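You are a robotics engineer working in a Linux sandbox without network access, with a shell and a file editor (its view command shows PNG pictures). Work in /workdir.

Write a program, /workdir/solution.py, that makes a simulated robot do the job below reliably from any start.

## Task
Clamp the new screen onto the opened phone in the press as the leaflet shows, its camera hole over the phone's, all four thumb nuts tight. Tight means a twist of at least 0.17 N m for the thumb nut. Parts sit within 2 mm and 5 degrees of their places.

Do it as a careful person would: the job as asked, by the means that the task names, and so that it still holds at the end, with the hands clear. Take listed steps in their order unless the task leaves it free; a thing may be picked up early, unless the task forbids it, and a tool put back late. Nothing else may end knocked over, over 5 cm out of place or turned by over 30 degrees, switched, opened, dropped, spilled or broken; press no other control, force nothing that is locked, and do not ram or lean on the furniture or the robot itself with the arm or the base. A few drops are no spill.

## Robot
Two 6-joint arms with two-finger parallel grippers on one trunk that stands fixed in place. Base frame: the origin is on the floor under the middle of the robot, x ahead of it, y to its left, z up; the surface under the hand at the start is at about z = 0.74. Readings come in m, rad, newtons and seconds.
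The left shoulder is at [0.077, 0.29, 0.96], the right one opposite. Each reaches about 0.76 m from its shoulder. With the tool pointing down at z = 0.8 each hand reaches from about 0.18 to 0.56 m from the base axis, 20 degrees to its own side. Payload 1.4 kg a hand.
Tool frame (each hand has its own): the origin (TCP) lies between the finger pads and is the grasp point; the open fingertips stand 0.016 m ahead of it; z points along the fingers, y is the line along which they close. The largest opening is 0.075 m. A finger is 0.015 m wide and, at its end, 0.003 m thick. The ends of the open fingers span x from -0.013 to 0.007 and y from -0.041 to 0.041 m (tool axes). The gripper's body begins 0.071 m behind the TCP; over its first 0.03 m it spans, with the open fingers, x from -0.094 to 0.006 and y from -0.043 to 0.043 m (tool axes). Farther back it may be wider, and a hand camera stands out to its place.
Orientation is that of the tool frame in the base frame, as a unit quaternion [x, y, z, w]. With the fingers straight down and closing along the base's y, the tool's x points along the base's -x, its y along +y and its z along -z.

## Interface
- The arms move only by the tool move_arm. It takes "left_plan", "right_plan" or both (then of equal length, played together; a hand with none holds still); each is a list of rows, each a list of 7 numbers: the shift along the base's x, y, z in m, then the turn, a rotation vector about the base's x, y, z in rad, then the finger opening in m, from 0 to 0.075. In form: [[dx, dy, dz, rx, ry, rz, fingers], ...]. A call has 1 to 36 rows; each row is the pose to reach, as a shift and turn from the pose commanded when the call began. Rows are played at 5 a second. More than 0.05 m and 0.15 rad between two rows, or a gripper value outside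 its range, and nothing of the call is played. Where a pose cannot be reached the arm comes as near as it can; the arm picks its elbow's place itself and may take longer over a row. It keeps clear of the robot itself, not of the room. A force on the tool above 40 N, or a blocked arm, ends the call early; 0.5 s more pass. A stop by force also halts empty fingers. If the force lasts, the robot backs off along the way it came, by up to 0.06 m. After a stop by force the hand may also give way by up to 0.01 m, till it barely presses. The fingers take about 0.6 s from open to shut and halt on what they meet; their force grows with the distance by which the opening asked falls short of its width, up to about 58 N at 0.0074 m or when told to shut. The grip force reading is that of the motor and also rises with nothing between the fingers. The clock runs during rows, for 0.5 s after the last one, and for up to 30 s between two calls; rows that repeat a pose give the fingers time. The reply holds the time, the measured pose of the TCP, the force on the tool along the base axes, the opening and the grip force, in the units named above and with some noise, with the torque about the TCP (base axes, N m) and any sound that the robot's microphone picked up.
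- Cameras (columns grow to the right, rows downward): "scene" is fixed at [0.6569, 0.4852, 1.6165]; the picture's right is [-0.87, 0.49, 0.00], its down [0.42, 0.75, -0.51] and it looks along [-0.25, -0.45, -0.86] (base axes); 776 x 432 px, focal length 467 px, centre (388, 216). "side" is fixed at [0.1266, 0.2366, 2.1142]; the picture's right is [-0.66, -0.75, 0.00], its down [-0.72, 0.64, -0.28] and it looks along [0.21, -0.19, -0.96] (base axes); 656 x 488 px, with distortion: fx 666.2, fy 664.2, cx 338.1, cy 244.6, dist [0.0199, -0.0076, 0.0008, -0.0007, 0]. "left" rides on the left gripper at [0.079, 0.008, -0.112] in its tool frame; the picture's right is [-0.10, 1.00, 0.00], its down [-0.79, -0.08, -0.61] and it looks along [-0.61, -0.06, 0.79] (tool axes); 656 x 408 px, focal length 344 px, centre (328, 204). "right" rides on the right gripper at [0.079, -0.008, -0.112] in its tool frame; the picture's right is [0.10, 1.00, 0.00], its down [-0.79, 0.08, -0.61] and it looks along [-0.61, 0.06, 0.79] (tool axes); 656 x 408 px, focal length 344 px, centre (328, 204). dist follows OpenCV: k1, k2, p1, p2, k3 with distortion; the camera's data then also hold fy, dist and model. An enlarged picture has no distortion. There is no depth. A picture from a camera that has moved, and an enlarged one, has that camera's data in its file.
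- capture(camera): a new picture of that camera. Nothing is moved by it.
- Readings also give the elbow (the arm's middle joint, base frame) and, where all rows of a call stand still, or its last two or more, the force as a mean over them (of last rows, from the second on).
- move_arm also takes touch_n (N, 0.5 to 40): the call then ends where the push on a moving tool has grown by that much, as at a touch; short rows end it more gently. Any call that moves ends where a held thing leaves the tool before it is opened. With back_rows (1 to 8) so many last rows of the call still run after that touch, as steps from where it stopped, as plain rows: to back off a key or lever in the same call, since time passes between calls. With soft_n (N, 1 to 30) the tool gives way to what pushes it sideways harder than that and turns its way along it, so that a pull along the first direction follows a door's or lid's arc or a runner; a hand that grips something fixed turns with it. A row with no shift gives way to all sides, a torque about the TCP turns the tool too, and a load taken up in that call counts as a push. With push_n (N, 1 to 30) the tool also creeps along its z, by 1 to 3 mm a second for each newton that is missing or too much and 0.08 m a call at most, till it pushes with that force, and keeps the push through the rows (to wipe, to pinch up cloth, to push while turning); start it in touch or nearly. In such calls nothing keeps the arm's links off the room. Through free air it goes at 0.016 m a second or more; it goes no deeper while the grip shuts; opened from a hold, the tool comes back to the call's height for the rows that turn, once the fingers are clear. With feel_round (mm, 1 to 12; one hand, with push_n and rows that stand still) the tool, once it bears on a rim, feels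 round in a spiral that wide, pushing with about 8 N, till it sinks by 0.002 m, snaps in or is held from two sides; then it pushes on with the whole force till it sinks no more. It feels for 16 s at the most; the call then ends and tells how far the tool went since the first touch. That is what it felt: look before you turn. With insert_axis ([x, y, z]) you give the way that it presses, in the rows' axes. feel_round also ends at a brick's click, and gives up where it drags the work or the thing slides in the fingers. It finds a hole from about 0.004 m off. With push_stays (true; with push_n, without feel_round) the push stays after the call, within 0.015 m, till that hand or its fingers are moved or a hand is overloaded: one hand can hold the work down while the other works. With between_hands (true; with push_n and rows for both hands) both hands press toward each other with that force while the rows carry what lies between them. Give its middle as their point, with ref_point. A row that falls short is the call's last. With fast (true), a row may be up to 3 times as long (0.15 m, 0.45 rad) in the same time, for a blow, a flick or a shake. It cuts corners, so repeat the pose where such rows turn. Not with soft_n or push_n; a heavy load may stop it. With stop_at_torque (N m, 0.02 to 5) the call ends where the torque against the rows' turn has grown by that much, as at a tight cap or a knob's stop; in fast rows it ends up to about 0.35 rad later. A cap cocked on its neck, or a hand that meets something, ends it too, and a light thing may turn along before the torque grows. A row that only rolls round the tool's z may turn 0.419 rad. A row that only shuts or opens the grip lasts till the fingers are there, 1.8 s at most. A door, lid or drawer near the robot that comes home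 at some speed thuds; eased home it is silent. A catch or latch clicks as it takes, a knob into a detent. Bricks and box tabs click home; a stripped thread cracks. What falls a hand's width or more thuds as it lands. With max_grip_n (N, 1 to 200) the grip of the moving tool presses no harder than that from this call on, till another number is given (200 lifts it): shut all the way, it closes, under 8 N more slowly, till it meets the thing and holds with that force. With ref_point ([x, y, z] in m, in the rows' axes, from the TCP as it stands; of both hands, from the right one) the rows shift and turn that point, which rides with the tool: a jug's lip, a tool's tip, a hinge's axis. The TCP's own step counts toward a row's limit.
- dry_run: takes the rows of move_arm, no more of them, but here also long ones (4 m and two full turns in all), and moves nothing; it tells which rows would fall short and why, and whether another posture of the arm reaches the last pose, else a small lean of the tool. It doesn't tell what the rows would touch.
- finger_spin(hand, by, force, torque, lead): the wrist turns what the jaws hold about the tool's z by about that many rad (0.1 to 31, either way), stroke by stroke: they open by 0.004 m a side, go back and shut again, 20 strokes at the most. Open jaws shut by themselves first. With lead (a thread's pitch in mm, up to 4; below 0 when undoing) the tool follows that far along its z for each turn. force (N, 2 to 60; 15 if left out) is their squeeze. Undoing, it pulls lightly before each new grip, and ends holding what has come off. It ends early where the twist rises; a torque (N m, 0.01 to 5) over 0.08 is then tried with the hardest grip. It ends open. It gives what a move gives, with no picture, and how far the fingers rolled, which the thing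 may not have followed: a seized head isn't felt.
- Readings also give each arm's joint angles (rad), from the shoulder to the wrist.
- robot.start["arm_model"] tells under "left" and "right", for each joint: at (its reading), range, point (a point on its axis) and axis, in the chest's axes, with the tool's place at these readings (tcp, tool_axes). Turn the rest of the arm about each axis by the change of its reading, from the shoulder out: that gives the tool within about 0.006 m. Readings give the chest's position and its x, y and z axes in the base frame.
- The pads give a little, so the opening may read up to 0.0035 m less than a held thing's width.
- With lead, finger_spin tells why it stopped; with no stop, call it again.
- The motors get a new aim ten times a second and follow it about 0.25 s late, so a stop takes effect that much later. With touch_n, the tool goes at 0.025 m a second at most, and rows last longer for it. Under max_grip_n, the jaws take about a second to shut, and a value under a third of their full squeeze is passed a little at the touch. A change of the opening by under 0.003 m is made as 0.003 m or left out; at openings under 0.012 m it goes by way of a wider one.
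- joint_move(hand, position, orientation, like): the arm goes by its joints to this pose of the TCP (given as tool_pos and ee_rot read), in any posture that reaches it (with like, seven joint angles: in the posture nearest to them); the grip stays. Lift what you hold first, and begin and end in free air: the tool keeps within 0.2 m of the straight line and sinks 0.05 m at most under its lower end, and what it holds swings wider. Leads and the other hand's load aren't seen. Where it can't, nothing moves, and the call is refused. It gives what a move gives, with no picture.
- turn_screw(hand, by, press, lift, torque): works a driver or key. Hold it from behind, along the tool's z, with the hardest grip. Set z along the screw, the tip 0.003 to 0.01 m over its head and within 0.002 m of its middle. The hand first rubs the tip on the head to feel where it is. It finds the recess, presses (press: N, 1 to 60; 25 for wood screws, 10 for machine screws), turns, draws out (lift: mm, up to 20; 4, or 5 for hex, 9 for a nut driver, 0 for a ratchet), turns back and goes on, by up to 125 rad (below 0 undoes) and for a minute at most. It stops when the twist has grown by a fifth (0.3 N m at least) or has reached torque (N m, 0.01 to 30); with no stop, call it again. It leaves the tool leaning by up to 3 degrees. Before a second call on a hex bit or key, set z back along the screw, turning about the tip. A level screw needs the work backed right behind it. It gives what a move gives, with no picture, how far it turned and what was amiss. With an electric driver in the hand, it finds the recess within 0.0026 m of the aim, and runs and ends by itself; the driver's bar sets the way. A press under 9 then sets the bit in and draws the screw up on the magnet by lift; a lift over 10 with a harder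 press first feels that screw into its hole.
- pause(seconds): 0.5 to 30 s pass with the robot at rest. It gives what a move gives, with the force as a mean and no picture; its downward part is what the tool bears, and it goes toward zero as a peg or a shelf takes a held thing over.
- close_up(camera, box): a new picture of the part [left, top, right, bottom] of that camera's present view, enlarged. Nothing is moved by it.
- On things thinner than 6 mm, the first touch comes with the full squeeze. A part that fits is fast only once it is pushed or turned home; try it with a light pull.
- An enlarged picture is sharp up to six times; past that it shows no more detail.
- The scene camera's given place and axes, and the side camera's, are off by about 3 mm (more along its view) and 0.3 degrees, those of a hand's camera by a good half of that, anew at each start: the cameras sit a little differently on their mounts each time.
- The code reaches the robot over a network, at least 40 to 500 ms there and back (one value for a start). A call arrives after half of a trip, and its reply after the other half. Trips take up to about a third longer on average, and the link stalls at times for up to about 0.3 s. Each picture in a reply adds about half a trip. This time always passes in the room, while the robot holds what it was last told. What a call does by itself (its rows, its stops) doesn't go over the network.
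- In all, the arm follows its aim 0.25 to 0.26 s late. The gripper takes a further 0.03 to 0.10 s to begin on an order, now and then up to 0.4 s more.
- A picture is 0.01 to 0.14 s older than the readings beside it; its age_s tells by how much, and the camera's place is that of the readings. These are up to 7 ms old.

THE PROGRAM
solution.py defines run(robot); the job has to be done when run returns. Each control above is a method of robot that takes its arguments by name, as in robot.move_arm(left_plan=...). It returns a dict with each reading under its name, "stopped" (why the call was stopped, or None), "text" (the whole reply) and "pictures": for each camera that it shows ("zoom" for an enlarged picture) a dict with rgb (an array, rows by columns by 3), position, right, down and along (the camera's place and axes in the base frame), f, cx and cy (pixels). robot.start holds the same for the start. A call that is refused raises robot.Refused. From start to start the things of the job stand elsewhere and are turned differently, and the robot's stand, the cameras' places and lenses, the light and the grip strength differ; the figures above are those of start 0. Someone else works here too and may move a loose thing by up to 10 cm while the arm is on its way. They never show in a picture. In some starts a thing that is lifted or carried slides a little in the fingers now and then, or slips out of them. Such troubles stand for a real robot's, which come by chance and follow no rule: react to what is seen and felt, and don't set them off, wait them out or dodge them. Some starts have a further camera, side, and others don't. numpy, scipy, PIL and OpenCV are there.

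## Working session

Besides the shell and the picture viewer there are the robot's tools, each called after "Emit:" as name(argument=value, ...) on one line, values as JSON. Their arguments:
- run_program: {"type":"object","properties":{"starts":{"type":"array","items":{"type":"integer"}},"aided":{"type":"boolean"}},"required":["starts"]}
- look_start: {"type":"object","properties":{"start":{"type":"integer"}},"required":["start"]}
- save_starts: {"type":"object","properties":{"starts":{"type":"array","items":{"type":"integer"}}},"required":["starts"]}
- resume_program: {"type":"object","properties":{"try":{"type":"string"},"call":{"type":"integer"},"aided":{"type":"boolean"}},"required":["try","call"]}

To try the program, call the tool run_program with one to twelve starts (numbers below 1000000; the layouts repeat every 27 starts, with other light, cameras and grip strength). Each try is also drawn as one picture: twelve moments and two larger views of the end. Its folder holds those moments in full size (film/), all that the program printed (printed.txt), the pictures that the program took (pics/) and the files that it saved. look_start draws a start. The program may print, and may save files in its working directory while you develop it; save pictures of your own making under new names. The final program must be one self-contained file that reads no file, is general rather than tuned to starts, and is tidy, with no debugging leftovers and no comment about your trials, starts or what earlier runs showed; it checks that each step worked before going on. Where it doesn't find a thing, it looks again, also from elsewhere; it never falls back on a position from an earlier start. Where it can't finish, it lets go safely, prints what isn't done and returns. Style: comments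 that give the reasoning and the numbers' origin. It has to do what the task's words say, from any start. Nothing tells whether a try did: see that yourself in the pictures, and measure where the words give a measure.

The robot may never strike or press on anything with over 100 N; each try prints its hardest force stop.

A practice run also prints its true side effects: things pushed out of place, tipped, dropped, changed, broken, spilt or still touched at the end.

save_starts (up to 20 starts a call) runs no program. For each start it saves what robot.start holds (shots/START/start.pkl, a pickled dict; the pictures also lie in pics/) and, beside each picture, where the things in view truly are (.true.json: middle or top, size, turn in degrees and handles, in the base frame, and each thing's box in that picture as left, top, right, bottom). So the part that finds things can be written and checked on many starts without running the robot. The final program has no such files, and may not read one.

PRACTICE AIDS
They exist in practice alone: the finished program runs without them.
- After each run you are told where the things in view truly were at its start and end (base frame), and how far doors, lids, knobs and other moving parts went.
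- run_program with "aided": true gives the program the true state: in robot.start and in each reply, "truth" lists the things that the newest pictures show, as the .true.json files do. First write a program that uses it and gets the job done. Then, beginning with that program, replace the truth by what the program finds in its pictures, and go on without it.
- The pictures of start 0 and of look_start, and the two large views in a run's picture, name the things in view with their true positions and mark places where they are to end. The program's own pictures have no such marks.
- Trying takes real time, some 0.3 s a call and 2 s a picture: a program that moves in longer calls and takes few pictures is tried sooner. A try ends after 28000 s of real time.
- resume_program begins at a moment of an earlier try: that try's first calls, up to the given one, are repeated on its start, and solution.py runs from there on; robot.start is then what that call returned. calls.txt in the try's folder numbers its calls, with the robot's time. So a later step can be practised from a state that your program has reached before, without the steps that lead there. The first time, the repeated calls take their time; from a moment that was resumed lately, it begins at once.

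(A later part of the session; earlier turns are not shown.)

```bash
cd /workdir; cat src/a_geometry.py src/b_models.py
```

```text
"""Clamps a new screen onto an opened phone in the screen press.

The leaflet's order is: red pad, phone, screen, clear plate, four thumb nuts, with both camera holes at the
end of the bed that is away from the robot.

The arms are soft and their readings are off by millimetres and degrees, while the bed's guides leave half a
millimetre.  So nothing is done by dead reckoning: the outlines of small 3-D models are fitted to the pictures,
which tells where the fingers, the held part and the bed are relative to each other, and the arm is moved by
the difference.  Lengths are in metres, except in the models and where MM is written.
"""
from collections import Counter

import cv2
import numpy as np
from scipy.spatial import ConvexHull
from scipy.spatial.transform import Rotation

MM = 1e-3
DEG = np.pi / 180
TABLE = 0.74


class Trouble(Exception):
    """A step did not work out; the caller may look again and repeat it."""


# ---------------------------------------------------------------------------------------------------- poses

def turn(vector):
    return cv2.Rodrigues(np.array(vector, float))[0]


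def unturn(matrix):
    return Rotation.from_matrix(matrix).as_rotvec()


def wrap(angle, period=2 * np.pi):
    return (angle + period / 2) % period - period / 2


class Pose:
    """A place p and axes R.  Small changes are 6-vectors: a shift, then a turn about p, both in base axes."""

    def __init__(self, p=(0, 0, 0), R=None):
        self.p = np.array(p, float)
        self.R = np.eye(3) if R is None else R

    def __matmul__(self, other):
        return Pose(self.p + self.R @ other.p, self.R @ other.R)

    def __call__(self, points):
        return np.asarray(points) @ self.R.T + self.p

    def inv(self):
        return Pose(-self.R.T @ self.p, self.R.T)

    def moved(self, change):
        return Pose(self.p + change[:3], turn(change[3:]) @ self.R)

    def minus(self, other):
        return np.r_[self.p - other.p, unturn(self.R @ other.R.T)]

    def raised(self, height):
        return Pose(self.p + [0, 0, height], self.R)

    @property
    def yaw(self):
        return np.arctan2(self.R[1, 0], self.R[0, 0])

    @property
    def heading(self):
        """The level direction square to y: for a tool, the way in which its fingers lean."""
        return np.arctan2(-self.R[0, 1], self.R[1, 1])

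    @property
    def tilt(self):
        return np.arccos(np.clip(self.R[2, 2], -1, 1))


def flat(x, y, z, yaw=0.0):
    return Pose([x, y, z], turn([0, 0, yaw]))


def spread(shift, angle, axes=None):
    """Square root of a pose's covariance, from standard deviations in mm and degrees along the given axes."""
    sizes = np.diag(np.r_[np.ones(3) * shift * MM, np.ones(3) * angle * DEG])
    return sizes if axes is None else np.kron(np.eye(2), axes) @ sizes


# --------------------------------------------------------------------------------------------------- models

# What tells the inside of a thing from what is around it: weights on the step in log R, G, B across its
# outline, divided by a typical step.  Steps in the logarithm do not depend on a camera's gain or colour cast.
# Of several rows the best one counts.
LIGHT, YELLOW = np.array([1, 1, 1]) / .75, np.array([.6, .4, -1]) / .40
CUES = {
    'red': [np.array([1, -1.4, .4]) / .60],             # weighted so that gold and white are near zero
    'light': [LIGHT],
    'dark': [-LIGHT],
    'white': [LIGHT, np.array([1, -.6, -.4]) / .30],    # in the shade it is only less green or blue than the ground
    'gold': [YELLOW],
    'brass': [YELLOW, LIGHT / 2],                       # in glare it is white
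    'green': [np.array([-1, 1, 0]) / .30],
    'grey': [np.array([.6, -1, .4]) / .10],             # against the green mat
    'blue': [np.array([0, -1, 1]) / .25],
    'clear': [np.array([1, .3, -.3]) / .12],            # the plate is a thin milky veil
    'any': None,                                        # steel mirrors whatever is near
}


class Solid:
    """A convex solid.  With a cue its outline is looked for in pictures; if opaque it hides other outlines, and
    if opaque or `hard` it is in the hand's way."""

    def __init__(self, points, cue=None, opaque=True, hard=False, weight=1.0):
        self.points, self.opaque, self.hard, self.weight = np.array(points) * MM, opaque, opaque or hard, weight
        self.low, self.high = self.points.min(0), self.points.max(0)
        self.cue = list(CUES).index(cue) if cue else None
        self.centre = self.points.mean(0)
        self.radius = np.linalg.norm(self.points - self.centre, axis=1).max()
        hull = ConvexHull(self.points)
        self.triangles, self.planes = self.points[hull.simplices], np.unique(hull.equations.round(7), axis=0)
        edges = [(np.delete(hull.simplices[i], k), hull.equations[[i, j]])
                 for i, others in enumerate(hull.neighbors) for k, j in enumerate(others)
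                 if i < j and hull.equations[i, :3] @ hull.equations[j, :3] < 1 - 1e-7]
        self.edges = self.points[np.array([ends for ends, _ in edges])]
        self.edge_faces = np.array([faces for _, faces in edges])

    def distance(self, points):
        """How far points lie outside the solid (a little too small near its edges)."""
        return (points @ self.planes[:, :3].T + self.planes[:, 3]).max(1)

    def entry(self, origin, rays):
        """How far along each ray it enters the solid; infinite where it misses."""
        slope = rays @ self.planes[:, :3].T
        with np.errstate(divide='ignore', invalid='ignore'):
            t = -(self.planes[:, :3] @ origin + self.planes[:, 3]) / slope
        enter = np.where(slope < 0, t, -np.inf).max(1)
        leave = np.where(slope > 0, t, np.inf).min(1)
        return np.where((enter < leave) & (leave > 0), enter, np.inf)


def skin(solids, spacing):
    """Points about `spacing` apart all over the solids."""
    points = []
    for a, b, c in np.vstack([solid.triangles for solid in solids]):
        n = int(np.linalg.norm([b - a, c - a, c - b], axis=1).max() / spacing) + 1
        points += [a + (i * (b - a) + j * (c - a)) / n for i in range(n + 1) for j in range(n + 1 - i)]
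    points = np.array(points)
    return points[np.unique(np.rint(points / spacing * [1, 2, 1]), axis=0, return_index=True)[1]]


def slab(length, width, low, high, corner=0.0, bevel=0.0, at=(0, 0), **looks):
    """A box with rounded corners and bevelled rims."""
    arc = np.linspace(0, 1, 7 if corner > 2 else 3) if corner else np.array([.5])
    levels = [(low, bevel), (low + bevel, 0), (high - bevel, 0), (high, bevel)] if bevel else [(low, 0), (high, 0)]
    points = []
    for z, inset in levels:
        r = max(corner - inset, 0.01)
        for k, (sx, sy) in enumerate([(1, 1), (-1, 1), (-1, -1), (1, -1)]):
            points += [[at[0] + sx * (length / 2 - inset - r) + r * np.cos(a),
                        at[1] + sy * (width / 2 - inset - r) + r * np.sin(a), z] for a in np.pi / 2 * (k + arc)]
    return Solid(points, **looks)


def disc(diameter, low, high, bevel=0.0, **more):
    return slab(diameter + .01, diameter + .01, low, high, diameter / 2, bevel, **more)


def patch(length, width, z, **more):
    return slab(length, width, z, z + .05, opaque=False, **more)


def spot(diameter, z, **more):
    return disc(diameter, z, z + .05, opaque=False, **more)


def pad(width):
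    return [slab(125.7, width, 0, 8, 4.8, .5, cue='red')]


def tray(length, width):
    """The blue outline, the floor, and the four sides of the rim."""
    rims = [slab(length - 14, 5, 0, 11, at=(0, s * (width / 2 - 2.5))) for s in (1, -1)]
    rims += [slab(5, width - 14, 0, 11, at=(s * (length / 2 - 2.5), 0)) for s in (1, -1)]
    return [slab(length, width, 0, 11, 11, 1, cue='blue', opaque=False, weight=.5), slab(length - 8, width - 8, 0, 4)] + rims


# Sizes in mm, as measured in enlarged pictures.  Each model has its origin in the middle of its underside and
# x along its length, toward the camera hole where it has one.
RIM = 11 * MM
CORNERS = [(1, 1), (-1, -1), (1, -1), (-1, 1)]
STUDS = [(42 * sx, 50 * sy) for sx, sy in CORNERS]       # in crosswise order
MODELS = {
    'bed': [slab(166, 132, 2, 14, 7, 1, cue='grey')]
    + [disc(5.7, 14, 45, at=at, cue='any') for at in STUDS]
    + [disc(5.85, 45, 58, .6, at=at, cue='any') for at in STUDS]
    + [slab(16.8, 4, 14, 33.8, .9, .6, at=(59.0 * sx, 32.4 * sy), cue='light') for sx, sy in CORNERS]
    + [slab(4, 16.8, 14, 33.8, .9, .6, at=(65.4 * sx, 26.0 * sy), cue='light') for sx, sy in CORNERS],
    'pad': pad(59.6),
    'phone': [slab(125.6, 59, 0, 9, 4.5, .7, cue='gold', weight=.4),
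              patch(116.1, 50.6, 9, corner=3, cue='light'),
              patch(58.5, 42.3, 9, at=(-12.2, 0), cue='dark'),
              patch(24.3, 42.3, 9, at=(33, 0), cue='green'),
              patch(8.5, 22.2, 9, at=(-50.6, 0), cue='brass'),
              spot(8.9, 9, at=(51.5, 0), cue='dark')],
    'screen': [slab(125.9, 59.9, 0, 3, 5, .4, cue='white'),
               patch(93.7, 51.4, 3, at=(-.7, 0), cue='dark'),
               spot(8.9, 3, at=(52.6, 0), cue='dark', weight=4)],      # the hole alone tells the ends apart
    'upturned phone': [slab(125.6, 59, 0, 9, 4.5, .7, cue='gold')],
    'upturned screen': [slab(125.9, 59.9, 0, 3, 5, .4, cue='white')],
    'plate': [slab(51.7, 13.7, 12, 36, 1.2, .8, cue='dark', weight=2),         # the handle; the rest hardly shows
              slab(131.7, 123.8, 0, 12, opaque=False, hard=True),
              patch(131.7, 123.8, 11.8, cue='clear', weight=.5),
              patch(118, 54, 4, cue='clear', weight=.15)]
    + [spot(7.6, 11.8, at=at, cue='any') for at in STUDS],
    'nut': [disc(23.6, 4.4, 15, .4, cue='brass'), disc(12.6, 0, 4.4, .4, cue='brass', weight=.5),
            spot(8, 15, cue='dark'), spot(8, -.05, cue='dark')],
    'parts tray': tray(220, 226),
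    # One half of this tray has a low block, which hardly shows; so both halves are taken to have it.
    'phone tray': tray(200, 226) + [slab(116, 50, 4, 11, at=(0, y), opaque=False, hard=True) for y in (45, -45)],
}

# Heights over the table.
GUIDE_TOP, STUD_TOP = 33.8 * MM, 58 * MM
LEVELS = {'pad': 14 * MM, 'phone': 22 * MM, 'screen': 31 * MM, 'plate': 34 * MM}     # undersides, in the leaflet's order
NUT_SET_ON, NUT_DOWN, PITCH = 52 * MM, 46 * MM, 1 * MM       # a nut's underside before and after its six turns
```

```bash
cd /workdir; cat src/c_vision.py
```

```text
# --------------------------------------------------------------------------------------------------- vision

class Body:
    """Solids with a pose.  If `doubt` is given, fit() may move it that far from `prior`."""

    def __init__(self, solids, pose, doubt=None):
        self.solids = solids
        self.expect(pose, doubt)

    def expect(self, pose, doubt=None):
        self.pose, self.prior, self.doubt = pose, pose, doubt


class Rider:
    """Solids that move with another body, as the fingers do with the hand."""
    doubt = None

    def __init__(self, solids, carrier, offset=Pose()):
        self.solids, self.carrier, self.offset = solids, carrier, offset

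    @property
    def pose(self):
        return self.carrier.pose @ self.offset


def given_pose(picture):
    """The camera's pose as the robot tells it; the axes come rounded and are made square again."""
    u, _, vt = np.linalg.svd(np.array([picture['right'], picture['down'], picture['along']], float).T)
    return Pose(picture['position'], u @ vt)


class View:
    """A picture from the camera `name`, which sits at `lens` on the body `mount`."""

    def __init__(self, picture, mount, lens=Pose(), name=None):
        self.rgb = np.ascontiguousarray(picture['rgb'], np.float32)
        self.size = np.array(self.rgb.shape[1::-1])
        self.f = float(picture['f'])
        self.centre = np.array([picture['cx'], picture['cy']]) - .5       # pixel k covers k to k + 1
        self.mount, self.lens, self.name = mount, lens, name

    @property
    def pose(self):
        return self.mount.pose @ self.lens

    def project(self, points):
        local = self.pose.inv()(points)
        depth = np.maximum(local[..., 2], 1e-3)
        return local[..., :2] / depth[..., None] * self.f + self.centre, depth

    def rays(self, pixels):
        xy = (np.asarray(pixels) - self.centre) / self.f
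        return np.concatenate([xy, np.ones_like(xy[..., :1])], -1) @ self.pose.R.T

    def slopes(self, points, directions, pivot):
        """How far the points' pixels move along `directions` for a small change of pose about `pivot`."""
        pixels, depth = self.project(points)
        slope = np.c_[directions * self.f, ((self.centre - pixels) * directions).sum(1)] / depth[:, None]
        slope = slope @ self.pose.R.T
        return np.c_[slope, np.cross(points - pivot, slope)]

    def levelled(self, low, high, z, pixel):
        """The picture as if the camera looked straight down: there a thing looks the same wherever it lies."""
        eye = self.pose.p
        f = (eye[2] - z) / pixel
        size = np.ceil((high - low) / pixel).astype(int)
        picture = {'rgb': np.zeros((size[1], size[0], 3)), 'f': f,
                   'cx': (eye[0] - low[0]) / pixel, 'cy': (high[1] - eye[1]) / pixel}
        level = View(picture, Body([], Pose(eye, np.diag([1., -1, -1]))))
        source, depth = self.project(eye + level.rays(np.dstack(np.meshgrid(*map(np.arange, size)))))
        blur = max(0.4 * pixel * self.f / (np.median(depth) * (eye[2] - z)), 0.1)
        level.rgb = cv2.remap(cv2.GaussianBlur(self.rgb, (0, 0), blur), source.astype(np.float32), None,
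                              cv2.INTER_LINEAR, borderMode=cv2.BORDER_REPLICATE)
        return level


class Outline:
    """Points on the outlines of some bodies that a view should show, with their outward normals."""

    def __init__(self, view, bodies, hiding=(), spacing=4.0):
        self.view, self.bodies = view, bodies
        self.keep(np.concatenate([self.trace(b, s, spacing) for b, body in enumerate(bodies)
                                  for s, solid in enumerate(body.solids) if solid.cue is not None]))
        self.whole = self.weight.sum()
        pixels, depth = view.project(self.points())
        self.keep(self.table[(depth > .02) & (pixels > 2).all(1) & (pixels < view.size - 3).all(1)])
        self.keep(self.table[self.unhidden(list(bodies) + list(hiding))])

    def keep(self, table):
        self.table, self.local, self.weight = table, table[:, :3], table[:, 5]
        self.normal = table[:, 3:5] / np.maximum(np.linalg.norm(table[:, 3:5], axis=1, keepdims=True), 1e-12)
        self.body, self.solid, self.cue = table[:, 6:9].T.astype(int)

    def trace(self, b, s, spacing):
        """A solid's outline consists of the edges between a face turned toward the camera and one turned away."""
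        pose, solid, eye = self.bodies[b].pose, self.bodies[b].solids[s], self.view.pose
        origin = pose.inv()(eye.p)
        front = solid.edge_faces[..., :3] @ origin + solid.edge_faces[..., 3] > 0
        first, second = (solid.edges[front[:, 0] != front[:, 1]] - origin).transpose(1, 0, 2)
        normal = np.cross(first, second)
        normal *= -np.sign(normal @ (solid.centre - origin))[:, None]
        seen_length = np.arctan2(np.linalg.norm(normal, axis=1), (first * second).sum(1)) * self.view.f
        run = np.r_[0, np.cumsum(seen_length)]
        along = np.arange(min(spacing, run[-1]) / 2, run[-1], spacing)
        k = np.searchsorted(run, along, side='right') - 1
        points = origin + first[k] + ((along - run[k]) / seen_length[k])[:, None] * (second - first)[k]
        return np.c_[points, normal[k] @ pose.R.T @ eye.R[:, :2], np.tile([solid.weight, b, s, solid.cue], (len(k), 1))]

    def unhidden(self, bodies):
        """False for points behind or within 3 px of something nearer, or in front of something of the same colour."""
        eye = self.view.pose.p
        pixels, depth = self.view.project(self.points())
        rays = [self.view.rays(pixels + aside * self.normal) for aside in (.3, 3)]
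        unit = rays[0] / np.linalg.norm(rays[0], axis=1, keepdims=True)
        shown = np.ones(len(depth), bool)
        for b, body in enumerate(bodies):
            pose = body.pose
            origin, own = pose.inv()(eye), self.body == b
            # A ray 3 px beside a point may meet the face that the point lies on somewhat earlier.
            limit = depth - .7 * MM - 12 * depth / self.view.f * own
            for s, solid in enumerate(body.solids):
                if not solid.opaque:
                    continue
                toward = pose(solid.centre) - eye
                near = shown & (toward @ toward - (unit @ toward) ** 2 < (1.2 * solid.radius) ** 2)
                near &= ~(own & (self.solid == s))
                if near.any():
                    entry = np.minimum(*(solid.entry(origin, ray[near] @ pose.R) for ray in rays))
                    shown[near] = (entry >= limit[near]) & ~((self.cue[near] == solid.cue) & np.isfinite(entry))
        return shown

    def points(self):
        points = np.zeros_like(self.local)
        for b, body in enumerate(self.bodies):
            points[self.body == b] = body.pose(self.local[self.body == b])
        return points

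    def scan(self, reach):
        """Notes the colour steps within `reach` px across the outline: where they are and how well they suit."""
        self.start = self.view.project(self.points())[0]
        steps = np.arange(-reach, reach + 1)
        self.place = self.step = self.score = np.zeros((len(self.start), len(steps)))
        if not len(self.start):
            return
        lines = self.start[:, None] + np.arange(-reach - 2, reach + 3)[:, None] * self.normal[:, None]
        tangent = self.normal[:, None, ::-1] * [1, -1]
        colour = np.mean([cv2.remap(self.view.rgb, (lines + k * tangent).astype(np.float32), None, cv2.INTER_LINEAR,
                                    borderMode=cv2.BORDER_REPLICATE) for k in (-1.3, 0, 1.3)], 0)

        def at(values, offset):
            return values[:, 2 + offset:2 + offset + len(steps)]

        log = np.log(colour + 12)           # the offset keeps the grain in black from counting as steps
        step = (at(log, -1) + at(log, -2) - at(log, 1) - at(log, 2)) / 2
        self.step = np.linalg.norm(step, axis=2) / .35
        for k, cue in enumerate(CUES.values()):
            if cue is not None:
                self.step[self.cue == k] = (step[self.cue == k] @ np.transpose(cue)).max(-1)
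        before, here, after = (np.linalg.norm(at(colour, k + 1) - at(colour, k - 1), axis=2) for k in (-1, 0, 1))
        peak = (here >= before) & (here > after) & (here > 4)
        self.place = steps + peak * .5 * (before - after) / np.minimum(before - 2 * here + after, -1e-6)
        self.score = peak * np.tanh(np.maximum(self.step, 0))

    def gaps(self):
        pixels = self.view.project(self.points())[0]
        return self.place - ((pixels - self.start) * self.normal).sum(1)[:, None]

    def match(self, width):
        """Each point's distance to its likeliest edge, and the trust in that edge (0 to 1)."""
        gap = self.gaps()
        trust = self.score / (1 + (gap / width) ** 2) ** 2
        best = np.arange(len(gap)), trust.argmax(1)
        return gap[best], trust[best]

    def sides_shown(self):
        """For each point, whether its side shows (0 to 1).  A side is the points of a solid that face one way.

        It shows if most of them lie on a step, even a faint one; clutter gives strong steps at a few points."""
        hits = np.clip(2 * np.where(abs(self.gaps()) < 1.5, self.step, 0).max(1), 0, 1)
        ways = np.rint(np.arctan2(self.normal[:, 1], self.normal[:, 0]) / (np.pi / 4)).astype(int) % 8
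        sides = (self.body * 32 + self.solid) * 8 + ways
        return np.clip((np.bincount(sides, hits)[sides] / np.bincount(sides)[sides] - .35) / .4, 0, 1)

    def weights(self, bodies):
        return self.weight * np.array([body in bodies for body in self.bodies])[self.body]


def support(outline, bodies, width=2.0):
    """How closely the bodies' outlines lie on strong edges (0 to 1); a few points alone count for little."""
    weights = outline.weights(bodies)
    return weights @ outline.match(width)[1] / (weights.sum() + 6)


def presence(outline, bodies, least=0):
    """The share of the bodies' outlines that shows at all, reckoned from `least` points at the least."""
    weights = outline.weights(bodies) * ~np.isin(outline.cue, [list(CUES).index(faint) for faint in ('clear', 'any')])
    return weights @ outline.sides_shown() / max(weights.sum() + 4, least)


def fit(view, bodies, hiding=(), widths=(6, 3, 1.5), spacing=4.0):
    """Moves the doubtful bodies and camera till the outlines lie on the picture's edges (Gauss-Newton).

    Each of `widths` is one round, in which edges much farther off than that many pixels are ignored."""
    free = [body for body in dict.fromkeys(list(bodies) + [view.mount]) if body.doubt is not None]
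    slots = {body: slice(6 * i, 6 * i + 6) for i, body in enumerate(free)}
    for width in widths:
        outline = Outline(view, bodies, hiding, spacing)
        outline.scan(int(2.5 * width) + 2)
        for _ in range(5 if free else 0):
            points, (gap, trust) = outline.points(), outline.match(width)
            slopes = np.zeros((len(gap), 6 * len(free)))
            for b, body in enumerate(bodies):
                if body in slots:
                    own = outline.body == b
                    slopes[own, slots[body]] = view.slopes(points[own], outline.normal[own], body.pose.p)
            if view.mount in slots:
                slopes[:, slots[view.mount]] = -view.slopes(points, outline.normal, view.mount.pose.p)
            weighted = slopes.T * (trust * outline.weight / (width ** 2 + 1))
            normal, pull = weighted @ slopes, weighted @ gap
            for body, slot in slots.items():
                stiffness = np.linalg.inv(body.doubt @ body.doubt.T)
                normal[slot, slot] += stiffness
                pull[slot] += stiffness @ body.prior.minus(body.pose)
            covariance = np.linalg.inv(normal)
            for body, slot in slots.items():
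                body.pose, body.covariance = body.pose.moved(covariance[slot] @ pull), covariance[slot, slot]
    return outline


class EdgeMaps(dict):
    """For each cue and each of 16 directions: how much every pixel of a shrunk view looks like such an edge."""

    def __init__(self, view, scale, border):
        small = cv2.resize(view.rgb, None, fx=scale, fy=scale, interpolation=cv2.INTER_AREA)
        self.log, self.scale, self.border = np.log(cv2.GaussianBlur(small, (0, 0), .6) + 12), scale, border

    def __missing__(self, key):
        likes = np.zeros((16,) + self.log.shape[:2], np.float32)
        for row in list(CUES.values())[key[0]] or [LIGHT, -LIGHT]:
            channel = self.log @ np.float32(row)
            gx, gy = cv2.Sobel(channel, -1, 1, 0), cv2.Sobel(channel, -1, 0, 1)
            size = np.hypot(gx, gy) + 1e-6
            strength = np.tanh(size / 3.5)      # Sobel gives about 3.5 for a soft step of 1
            for like, angle in zip(likes, np.float32(np.arange(16) * np.pi / 8)):
                facing = np.maximum(-(gx * np.cos(angle) + gy * np.sin(angle)) / size, 0)
                np.maximum(like, strength * np.square(np.square(facing)), out=like)
        for k, like in enumerate(likes):
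            self[key[0], k] = np.pad(cv2.blur(cv2.dilate(like, np.ones((2, 2))), (2, 2), anchor=(0, 0)), self.border)
        return self[key]

    def votes(self, outline, pixels, reach):
        """The outline's mean likeness when drawn at `pixels`, for every shift up to `reach` (x, y)."""
        rx, ry = reach
        total = np.zeros((2 * ry + 1, 2 * rx + 1), np.float32)
        places = np.rint((pixels + .5) * self.scale - .5).astype(int) + self.border
        bins = np.rint(np.arctan2(outline.normal[:, 1], outline.normal[:, 0]) / (np.pi / 8)).astype(int) % 16
        for (x, y), k, cue, weight in zip(places, bins, outline.cue, outline.weight):
            part = self[cue, k][max(y - ry, 0):y + ry + 1, max(x - rx, 0):x + rx + 1]
            if part.shape == total.shape:
                cv2.scaleAdd(part, weight, total, total)
        return total / outline.weight.sum()


def seek(view, mover, bodies, hiding=(), scale=.5, draws=200):
    """Finds `mover`, which is the one body or else the view's mount, from farther off than fit() can.

    Poses drawn from its doubt are slid over the shrunk picture, and the best few are fitted."""
    outline = Outline(view, bodies, hiding)
    if len(outline.table) < 8:
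        return
    outline.keep(outline.table[::len(outline.table) // 130 + 1])
    home, drawn, shifts = view.project(outline.points())[0], [], []
    for draw in np.random.default_rng(0).normal(size=(draws, 6)) * np.linspace(0, 1.4, draws)[:, None] ** .5:
        mover.pose = mover.prior.moved(mover.doubt @ draw)
        pixels = view.project(outline.points())[0]
        shifts.append((pixels - home).mean(0))
        drawn.append((mover.pose, pixels - shifts[-1]))
    reach = np.clip(np.ceil(3 * np.std(shifts, 0) * scale).astype(int) + 2, 3, 40)
    maps, guesses = EdgeMaps(view, scale, 2 * reach.max()), []
    for pose, pixels in drawn:
        _, best, _, where = cv2.minMaxLoc(maps.votes(outline, pixels, reach))
        guesses.append((best, pose, pixels + (where - reach) / scale))
    tried, results, movable = [], [], list(dict.fromkeys([mover] + list(bodies)))
    for _, pose, targets in sorted(guesses, key=lambda guess: -guess[0])[:draws // 4]:
        if len(tried) < 5 and all(np.abs(targets - other).mean() * scale > 1.2 for other in tried):
            tried.append(targets)
            for body in movable:
                body.pose = body.prior
            mover.pose = pose
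            drag(mover, outline, targets)
            merit = support(fit(view, bodies, hiding, (2 / scale, 1 / scale), 3 / scale), bodies, 1 / scale)
            surprise = np.linalg.solve(mover.doubt, mover.pose.minus(mover.prior))       # in standard deviations
            results.append((merit - .003 * surprise @ surprise, [body.pose for body in movable]))
    for body, pose in zip(movable, max(results, key=lambda result: result[0])[1]):
        body.pose = pose


def drag(mover, outline, targets):
    """Gives `mover` the likeliest pose that brings the outline's points near the target pixels."""
    view, stiffness = outline.view, np.linalg.inv(mover.doubt @ mover.doubt.T)
    for _ in range(3):
        points = outline.points()
        slopes = np.vstack([view.slopes(points, np.tile(axis, (len(points), 1)), mover.pose.p) for axis in np.eye(2)])
        slopes *= -1 if mover is view.mount else 1
        gaps = (targets - view.project(points)[0]).T.ravel()
        weighted = slopes.T * 10 / len(points)
        pull = weighted @ gaps + stiffness @ mover.prior.minus(mover.pose)
        mover.pose = mover.pose.moved(np.linalg.solve(weighted @ slopes + stiffness, pull))


def sweep(view, solids, low, high, z, period, count, pixel=2 * MM):
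    """The likeliest poses of a thing that lies flat at height z between the corners `low` and `high`.

    It looks the same after a turn by `period`.  A tall thing's outline changes from place to place, so it is
    drawn anew for each of several tiles, one to each 16 mm of its height."""
    size = max(np.linalg.norm(solid.points[:, :2], axis=1).max() for solid in solids)
    tiles = np.ceil(max(solid.high[2] for solid in solids) / (16 * MM) / np.array([2, 1])).astype(int)
    tile = (high - low) / tiles
    reach = np.ceil(tile / 2 / pixel).astype(int)
    level = view.levelled(low - 1.3 * size, high + 1.3 * size, z + 8 * MM, pixel)
    maps, found = EdgeMaps(level, 1, 4), []
    for middle in low + tile * (np.array(list(np.ndindex(*tiles))) + .5):
        for yaw in np.arange(0, period + 1e-9, 2.5 * pixel / size):       # the far corner moves 2.5 px a step
            outline = Outline(level, [Body(solids, flat(*middle, z, yaw))], spacing=np.clip(size / pixel / 10, 1, 5))
            votes = maps.votes(outline, level.project(outline.points())[0], reach)
            for _ in range(count if period == 0 else 3):
                _, best, _, where = cv2.minMaxLoc(votes)
                found.append((best, flat(*middle + (where - reach) * [pixel, -pixel], z, yaw)))
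                cv2.circle(votes, where, int(max(12 * MM, .25 * size) / pixel), 0, -1)
    poses = []
    for _, pose in sorted(found, key=lambda entry: -entry[0]):
        near = [other for other in poses if np.linalg.norm(pose.p - other.p) < .7 * size]
        if len(poses) < count and len(near) < 2 and all(np.linalg.norm(pose.p - other.p) > max(8 * MM, .2 * size)
                                                        or abs(wrap(pose.yaw - other.yaw, period + 1e-9)) > 12 * DEG for other in near):
            poses.append(pose)
    return poses
```

```bash
cd /workdir; cat src/d_arm.py
```

```text
# ----------------------------------------------------------------------------------------------------- arms

# The links as robot.start["arm_model"] gives them.  The joints are counted here as: swing about the vertical,
# upper arm from the vertical, elbow, wrist pitch, wrist yaw, roll.
SHOULDER, SHOULDER_AHEAD = np.array([.06, .30, 0]), .02      # from the chest; the right one is mirrored
UPPER_ARM, FOREARM, FOREARM_BEND, WRIST = .264, np.hypot(.245, .06), np.arctan2(.06, .245), .074
HAND = np.array([.044, 0, .1663])                            # from the wrist's yaw axis to the TCP, tool axes
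DOWN = np.diag([-1., 1, -1])                                 # fingers straight down, closing along y
# The joints' ranges.  The elbow is straight at 0.24 rad, but near there a millimetre of reach takes a large turn.
LOWEST = np.array([-1.5, -1.5, .50, -1.53, -1.53, -2.05])
HIGHEST = np.array([1.5, 2.0, 3.0, 1.53, 1.53, 2.05])
# A link stays behind its motor by the gear's play, and the motor behind its aim because of friction.  These are
# the lags that slow moves to and fro show in the readings and in the hand's pictures, in rad.
PLAY = np.array([2.6, 1, 0, 0, .9, .5]) * 1e-3
LAG = np.array([4.7, 17.5, 8, 5.7, 7.5, 8]) * 1e-3 + PLAY
STIFFNESS = np.array([80, 80, 80, 10, 10, 10])               # N m per rad: a newton bends the arm by 3 to 6 mm
# Frequencies of waves from which any error can be built that changes smoothly over about 0.7 rad of the joints.
WAVES = np.random.default_rng(0).normal(size=(6, 24)) / .7
SIGHT = turn([0, -34 * DEG, 0])                              # tool axes turned so that z runs from the camera to the TCP
WIDE_OPEN = 75 * MM
# Balls round the fingers, the gripper's body and the camera, as x, y, z in the tool's frame and radius.
HAND_BALLS = [(0, 0, -.01, .05), (-.044, 0, -.085, .095), (.085, 0, -.12, .04)]
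BEAM = np.array([.16, .43, .86])                             # front upper corner of the robot's body, mapped with dry_run
FINGERTIP, HALF_TIP = 15 * MM, 6 * MM                        # the tip's flat end: how far ahead, half its width


def leaning(yaw, lean):
    """Tool axes with the fingers leaning from straight down toward the heading `yaw`."""
    return turn([0, 0, yaw]) @ turn([0, -lean, 0]) @ DOWN


def fingers(opening, cue=None):
    """The two fingers, each as its tip and its root, as measured in the hand cameras' pictures."""
    # Cross-sections: z, then x of the front and back edge, then the thickness at the front and back edge.
    sections = [(14.8, -5.7, 5.9, 2.2, 2.8), (-10, -25.6, 5.3, 3, 7.7), (-60, -66, 11, 6, 28)]
    return [Solid([(x, side * (opening / MM / 2 + y), z) for z, front, back, thin, thick in sections[k:k + 2]
                   for x, y in [(front, 0), (front, thin), (back, 0), (back, thick)]], cue=None if k else cue)
            for side in (1, -1) for k in (0, 1)]


GRIPPER_BODY = [slab(106, 128, -100, -58, at=(-41, 0))]
HAND_CAMERA = [slab(32, 42, -136, -104, at=(85, 0))]
FINGER_SKIN, BODY_SKIN = skin(fingers(2 * MM), 4 * MM), skin(GRIPPER_BODY + HAND_CAMERA, 9 * MM)


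def hand_skin(opening):
    """Points all over the hand, in the tool's frame."""
    return np.vstack([FINGER_SKIN + np.sign(FINGER_SKIN) * [0, opening / 2 - MM, 0], BODY_SKIN])


class Arm:
    """One arm.  Poses that it is given are true ones; it learns from its camera how they differ from its readings."""

    def __init__(self, robot, hand):
        self.robot, self.hand, self.side = robot, hand, 1 if hand == 'left' else -1
        self.base = np.array(robot.start['chest position']) + SHOULDER * [1, self.side, 1]
        self.motors, self.slack = None, np.zeros(6)
        self.note(robot.start)
        self.aim, self.opening, self.told_opening = self.read, WIDE_OPEN, WIDE_OPEN
        self.sag, self.yielding = np.zeros(6), np.zeros(6)
        self.given_lens = self.lens = self.read.inv() @ given_pose(robot.start['pictures'][hand])
        count = self.causes(self.read).shape[1]
        self.belief, self.doubt, self.latest = np.zeros(count), np.eye(count), np.zeros(6)
        self.load = self.grip = None        # the thing in the fingers, and its pose in the tool's frame

    def note(self, reply):
        """Takes in the readings; the pose is corrected for the play, which follows from how the motors moved."""
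        told = Pose(reply[self.hand + '_tool_pos'], Rotation.from_quat(reply[self.hand + '_ee_rot']).as_matrix())
        before, self.motors = self.motors, self.joints(told)
        if before is not None:
            self.slack = np.clip(self.slack + before - self.motors, -PLAY, PLAY)
        self.read = told.moved(self.pose_at(self.motors + self.slack).minus(self.pose_at(self.motors)))
        self.width = reply[self.hand + '_gripper_width']
        self.force, self.torque = np.array(reply[self.hand + '_ft_force']), np.array(reply[self.hand + '_ft_torque'])

    # Kinematics, in terms of the readings.

    def joints(self, pose):
        """The joint angles for a tool pose or an array of them; what is too far off is drawn toward the shoulder."""
        x, y, z = np.moveaxis(pose.p - pose.R @ HAND - self.base, -1, 0)
        swing, axes = np.arctan2(y, x), pose.R @ DOWN
        ahead = np.cos(swing) * axes[..., 0, 2] + np.sin(swing) * axes[..., 1, 2]
        across = np.cos(swing)[..., None] * axes[..., 1, :] - np.sin(swing)[..., None] * axes[..., 0, :]
        pitch = np.arctan2(ahead, axes[..., 2, 2])
        r, h = np.hypot(x, y) - SHOULDER_AHEAD + WRIST * np.sin(pitch), z + WRIST * np.cos(pitch)
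        bend = np.arccos(np.clip((r * r + h * h - UPPER_ARM ** 2 - FOREARM ** 2) / (2 * UPPER_ARM * FOREARM), -1, .985))
        upper = np.arctan2(r, h) - np.arctan2(FOREARM * np.sin(bend), UPPER_ARM + FOREARM * np.cos(bend))
        return np.stack([swing, upper, bend + FOREARM_BEND, pitch + np.pi - upper - bend - FOREARM_BEND,
                         -np.arcsin(np.clip(across[..., 2], -1, 1)), np.arctan2(across[..., 0], across[..., 1])], -1)

    def pose_at(self, joints):
        swing, upper, elbow, wrist, yaw, roll = joints
        fore, pitch = upper + elbow - FOREARM_BEND, upper + elbow + wrist - np.pi
        r = SHOULDER_AHEAD + UPPER_ARM * np.sin(upper) + FOREARM * np.sin(fore) - WRIST * np.sin(pitch)
        h = UPPER_ARM * np.cos(upper) + FOREARM * np.cos(fore) - WRIST * np.cos(pitch)
        R = turn([0, 0, swing]) @ turn([0, pitch, 0]) @ turn([yaw, 0, 0]) @ turn([0, 0, roll]) @ DOWN
        return Pose(self.base + [r * np.cos(swing), r * np.sin(swing), h] + R @ HAND, R)

    def strain(self, read):
        """How ill a pose suits fine work: near 0 with a bent elbow, 3 at the limit of reach, infinite beyond."""
        joints = self.joints(read)
        slack = np.minimum(joints - LOWEST, HIGHEST - joints).min(-1)
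        for *middle, radius in HAND_BALLS:
            slack = slack * (np.linalg.norm(np.maximum(abs(read.p + read.R @ middle) - BEAM, 0), axis=-1) > radius)
        return np.where(slack > 0, 2 * np.exp((LOWEST[2] - joints[..., 2]) / .25) + 2.5 * np.exp(-slack / .08), np.inf)

    # The difference between the true pose and the reading, learnt with a Kalman filter.

    def causes(self, read):
        """How unknowns of size one make up that difference at a reading.

        One part is fixed in the room (it includes the scene camera's error, up to 20 mm on the table), one turns
        with the tool, and one changes with the posture.  Together they are "some mm and 2 to 6 degrees"."""
        phases = self.joints(read) @ WAVES
        posture = np.r_[np.cos(phases), np.sin(phases)] / np.sqrt(len(phases))
        return np.hstack([spread(np.array([9, 9, 4]), 1.5), spread(3, 1.8, read.R), np.kron(posture, spread(3.5, 1))])

    def learn(self, true, covariance):
        """Takes in a sighting of the true pose.  What it leaves unexplained (play, load) holds till the next long move."""
        causes, error = self.causes(self.read), true.minus(self.read)
        noise = 4 * covariance + spread(1.2, .3) ** 2
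        gain = np.linalg.solve(causes @ self.doubt @ causes.T + noise, causes @ self.doubt).T
        self.belief = self.belief + gain @ (error - causes @ self.belief)
        self.doubt = self.doubt - gain @ causes @ self.doubt
        self.latest = error - causes @ self.belief

    @property
    def pose(self):
        return self.read.moved(self.causes(self.read) @ self.belief + self.latest)

    def reading_for(self, pose):
        read = pose
        for _ in range(2):
            read = pose.moved(-self.causes(read) @ self.belief - self.latest)
        return read

    # Motion.

    def play(self, aims, **options):
        """Plays aims (in terms of the readings) as rows, in as many calls as that takes.

        Returns False where the torque asked for in the options has ended it."""
        steps = [self.aim] * 2 * (self.opening != self.told_opening)      # rows that stand still wait for the fingers
        self.told_opening, speed = self.opening, 3 if options.get('fast') else 1
        for before, aim in zip([self.aim] + aims, aims):
            change = aim.minus(before) / speed
            count = int(max(np.linalg.norm(change[:3]) / .049, np.linalg.norm(change[3:]) / .147)) + 1
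            steps += [before.moved(change * speed * (k + 1) / count) for k in range(count)]
        for k in range(0, len(steps), 36):
            rows = [[*map(float, aim.minus(self.aim)), float(self.opening)] for aim in steps[k:k + 36]]
            reply = self.robot.move_arm(**{self.hand + '_plan': rows}, **options)
            self.note(reply)
            self.aim = steps[k + len(rows) - 1]
            if reply['stopped']:
                self.aim = self.read            # after a stop the robot holds the pose that it got to
                if 'stop_at_torque' in options and 'torque' in reply['stopped']:
                    return False
                raise Trouble(f'the {self.hand} arm stopped: {reply["stopped"]}')
            if 'out of reach' in reply['text']:
                # The robot has chosen some pose nearby.  The next rows count from that, so it is given a known one.
                self.aim = self.pose_at(self.joints(self.read) + self.sag)
                self.note(self.robot.joint_move(hand=self.hand, position=self.aim.p.tolist(),
                                                orientation=Rotation.from_matrix(self.aim.R).as_quat().tolist(),
                                                like=list(reply[self.hand + '_joint angles'])))
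                if steps[k + 36:]:
                    raise Trouble(f'the {self.hand} arm does not reach that far')
        return True

    def slopes(self, joints):
        """How the tool's pose changes with each joint."""
        pose = self.pose_at(joints)
        return np.array([self.pose_at(joints + nudge).minus(pose) / 1e-5 for nudge in 1e-5 * np.eye(6)])

    def steer(self, targets, push=None, learning=.4, **options):
        """Takes the joints through the targets, with each aim ahead of its target by the joint's lag.

        For a `push` (a force at the TCP) the aims go farther, by as much as the joints will yield to it.
        In free air, what remains of a joint's miss is sag, and `learning` of it is made up for from then on."""
        before = self.yielding * (push is not None)
        self.yielding = np.zeros(6) if push is None else self.slopes(targets[-1])[:, :3] @ push / STIFFNESS
        path = np.array([self.joints(self.read)] + targets) + np.linspace(before, self.yielding, len(targets) + 1)
        ways = np.tanh(np.diff(path, axis=0) / .0015)
        aims = np.clip(path[1:] + LAG * ways + self.sag, LOWEST - [0, 0, .2, 0, 0, 0], HIGHEST)
        whole = self.play([self.pose_at(joints) for joints in aims], **options)
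        if push is None:
            miss, stuck = targets[-1] - self.joints(self.read), LAG * (1 - abs(ways[-1]))
            self.sag = np.clip(self.sag + learning * (miss - np.clip(miss, -stuck, stuck)), -.06, .06)
        return whole

    def line(self, start, end, step):
        """Poses from `start` to `end`, about `step` apart at the most and closer near the ends.

        They go round the shoulder, and heading and tilt change separately, so that a held part stays level."""
        def parts(pose):
            x, y, z = pose.p - self.base
            swing, tilt = np.arctan2(y, x), unturn(turn([0, 0, -pose.heading]) @ pose.R @ DOWN)
            return np.r_[swing, np.hypot(x, y), z, wrap(pose.heading - swing), tilt]

        def whole(swing, radius, z, heading, *tilt):
            return Pose(self.base + [radius * np.cos(swing), radius * np.sin(swing), z],
                        turn([0, 0, swing + heading]) @ turn(tilt) @ DOWN)

        first, change = parts(start), parts(end) - parts(start)
        # A turn counts as the way of a point 0.2 m from its axis.
        count = int(1.3 * max(np.linalg.norm(end.p - start.p), .2 * np.linalg.norm(change[3:])) / step) + 1
        shares = np.arange(1, count + 1) / count
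        return [whole(*first + change * share) for share in shares - np.sin(2 * np.pi * shares) / 18]

    def move(self, *poses, step=.03, push=None, **options):
        reads = [self.read] + [self.reading_for(pose) for pose in poses]
        return self.steer([np.clip(self.joints(read), LOWEST - .1, HIGHEST) for start, end in zip(reads, reads[1:])
                           for read in self.line(start, end, step)], push, **options)

    def settle(self, pose, within, rise=.7):
        """Corrects the pose till the reading is `within` that distance; an error in height counts `rise` times.

        Each correction scatters by up to a millimetre, so this is repeated till one is good enough."""
        goal, weights, sag = self.reading_for(pose), np.array([1, 1, rise, .06, .06, .1]), self.sag
        for _ in range(8):
            miss, joints = weights * goal.minus(self.read), self.joints(self.read)
            if np.linalg.norm(miss) < within:
                break
            # Small corrections go to the wrist: the swing has play, and shoulder and elbow stick most.
            slopes, reluctance = weights * self.slopes(joints), np.diag([.04, .06, .06, .02, .01, .01]) ** 2
            self.steer([joints + np.linalg.solve(slopes @ slopes.T + reluctance, slopes @ miss)], learning=.6)
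        self.sag = sag + .3 * (self.sag - sag)          # most of what was made up for here was scatter

    def touch_down(self, pose):
        """Lowers the tool to a pose where it meets something, and presses lightly.  True if it got there."""
        self.move(pose, step=.004, push=np.zeros(3))
        for force in (1.5, 3):
            self.move(pose, push=np.array([0, 0, -force]))
            if self.pose.p[2] < pose.p[2] + 1 * MM:
                break
        return self.pose.p[2] < pose.p[2] + 2 * MM

    def jiggle(self, pose):
        """Presses lightly down while pushing and twisting to all sides, for a part that hangs on an edge."""
        for k in range(6):
            aside = np.array([np.cos(2.5 * k), np.sin(2.5 * k)])
            self.move(pose.moved(np.r_[MM * aside, 0, 0, 0, (-1) ** k * DEG]), push=np.r_[1.2 * aside, -1.5])

    def wait(self):
        """Lets the hand come to rest: after a quick move it swings for another 0.3 s."""
        self.note(self.robot.pause(seconds=.5))

    def set_fingers(self, opening, force=None):
        self.opening = min(opening, WIDE_OPEN)
        self.play([self.aim], **({'max_grip_n': force} if force else {}))

    @property
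    def rest(self):
        """The arm folded away to its own side, where it hides little from a camera above the table."""
        heading = self.side * 60 * DEG
        return Pose([*self.base[:2] + .19 * np.array([np.cos(heading), np.sin(heading)]), TABLE + .16], leaning(heading, 0))
```

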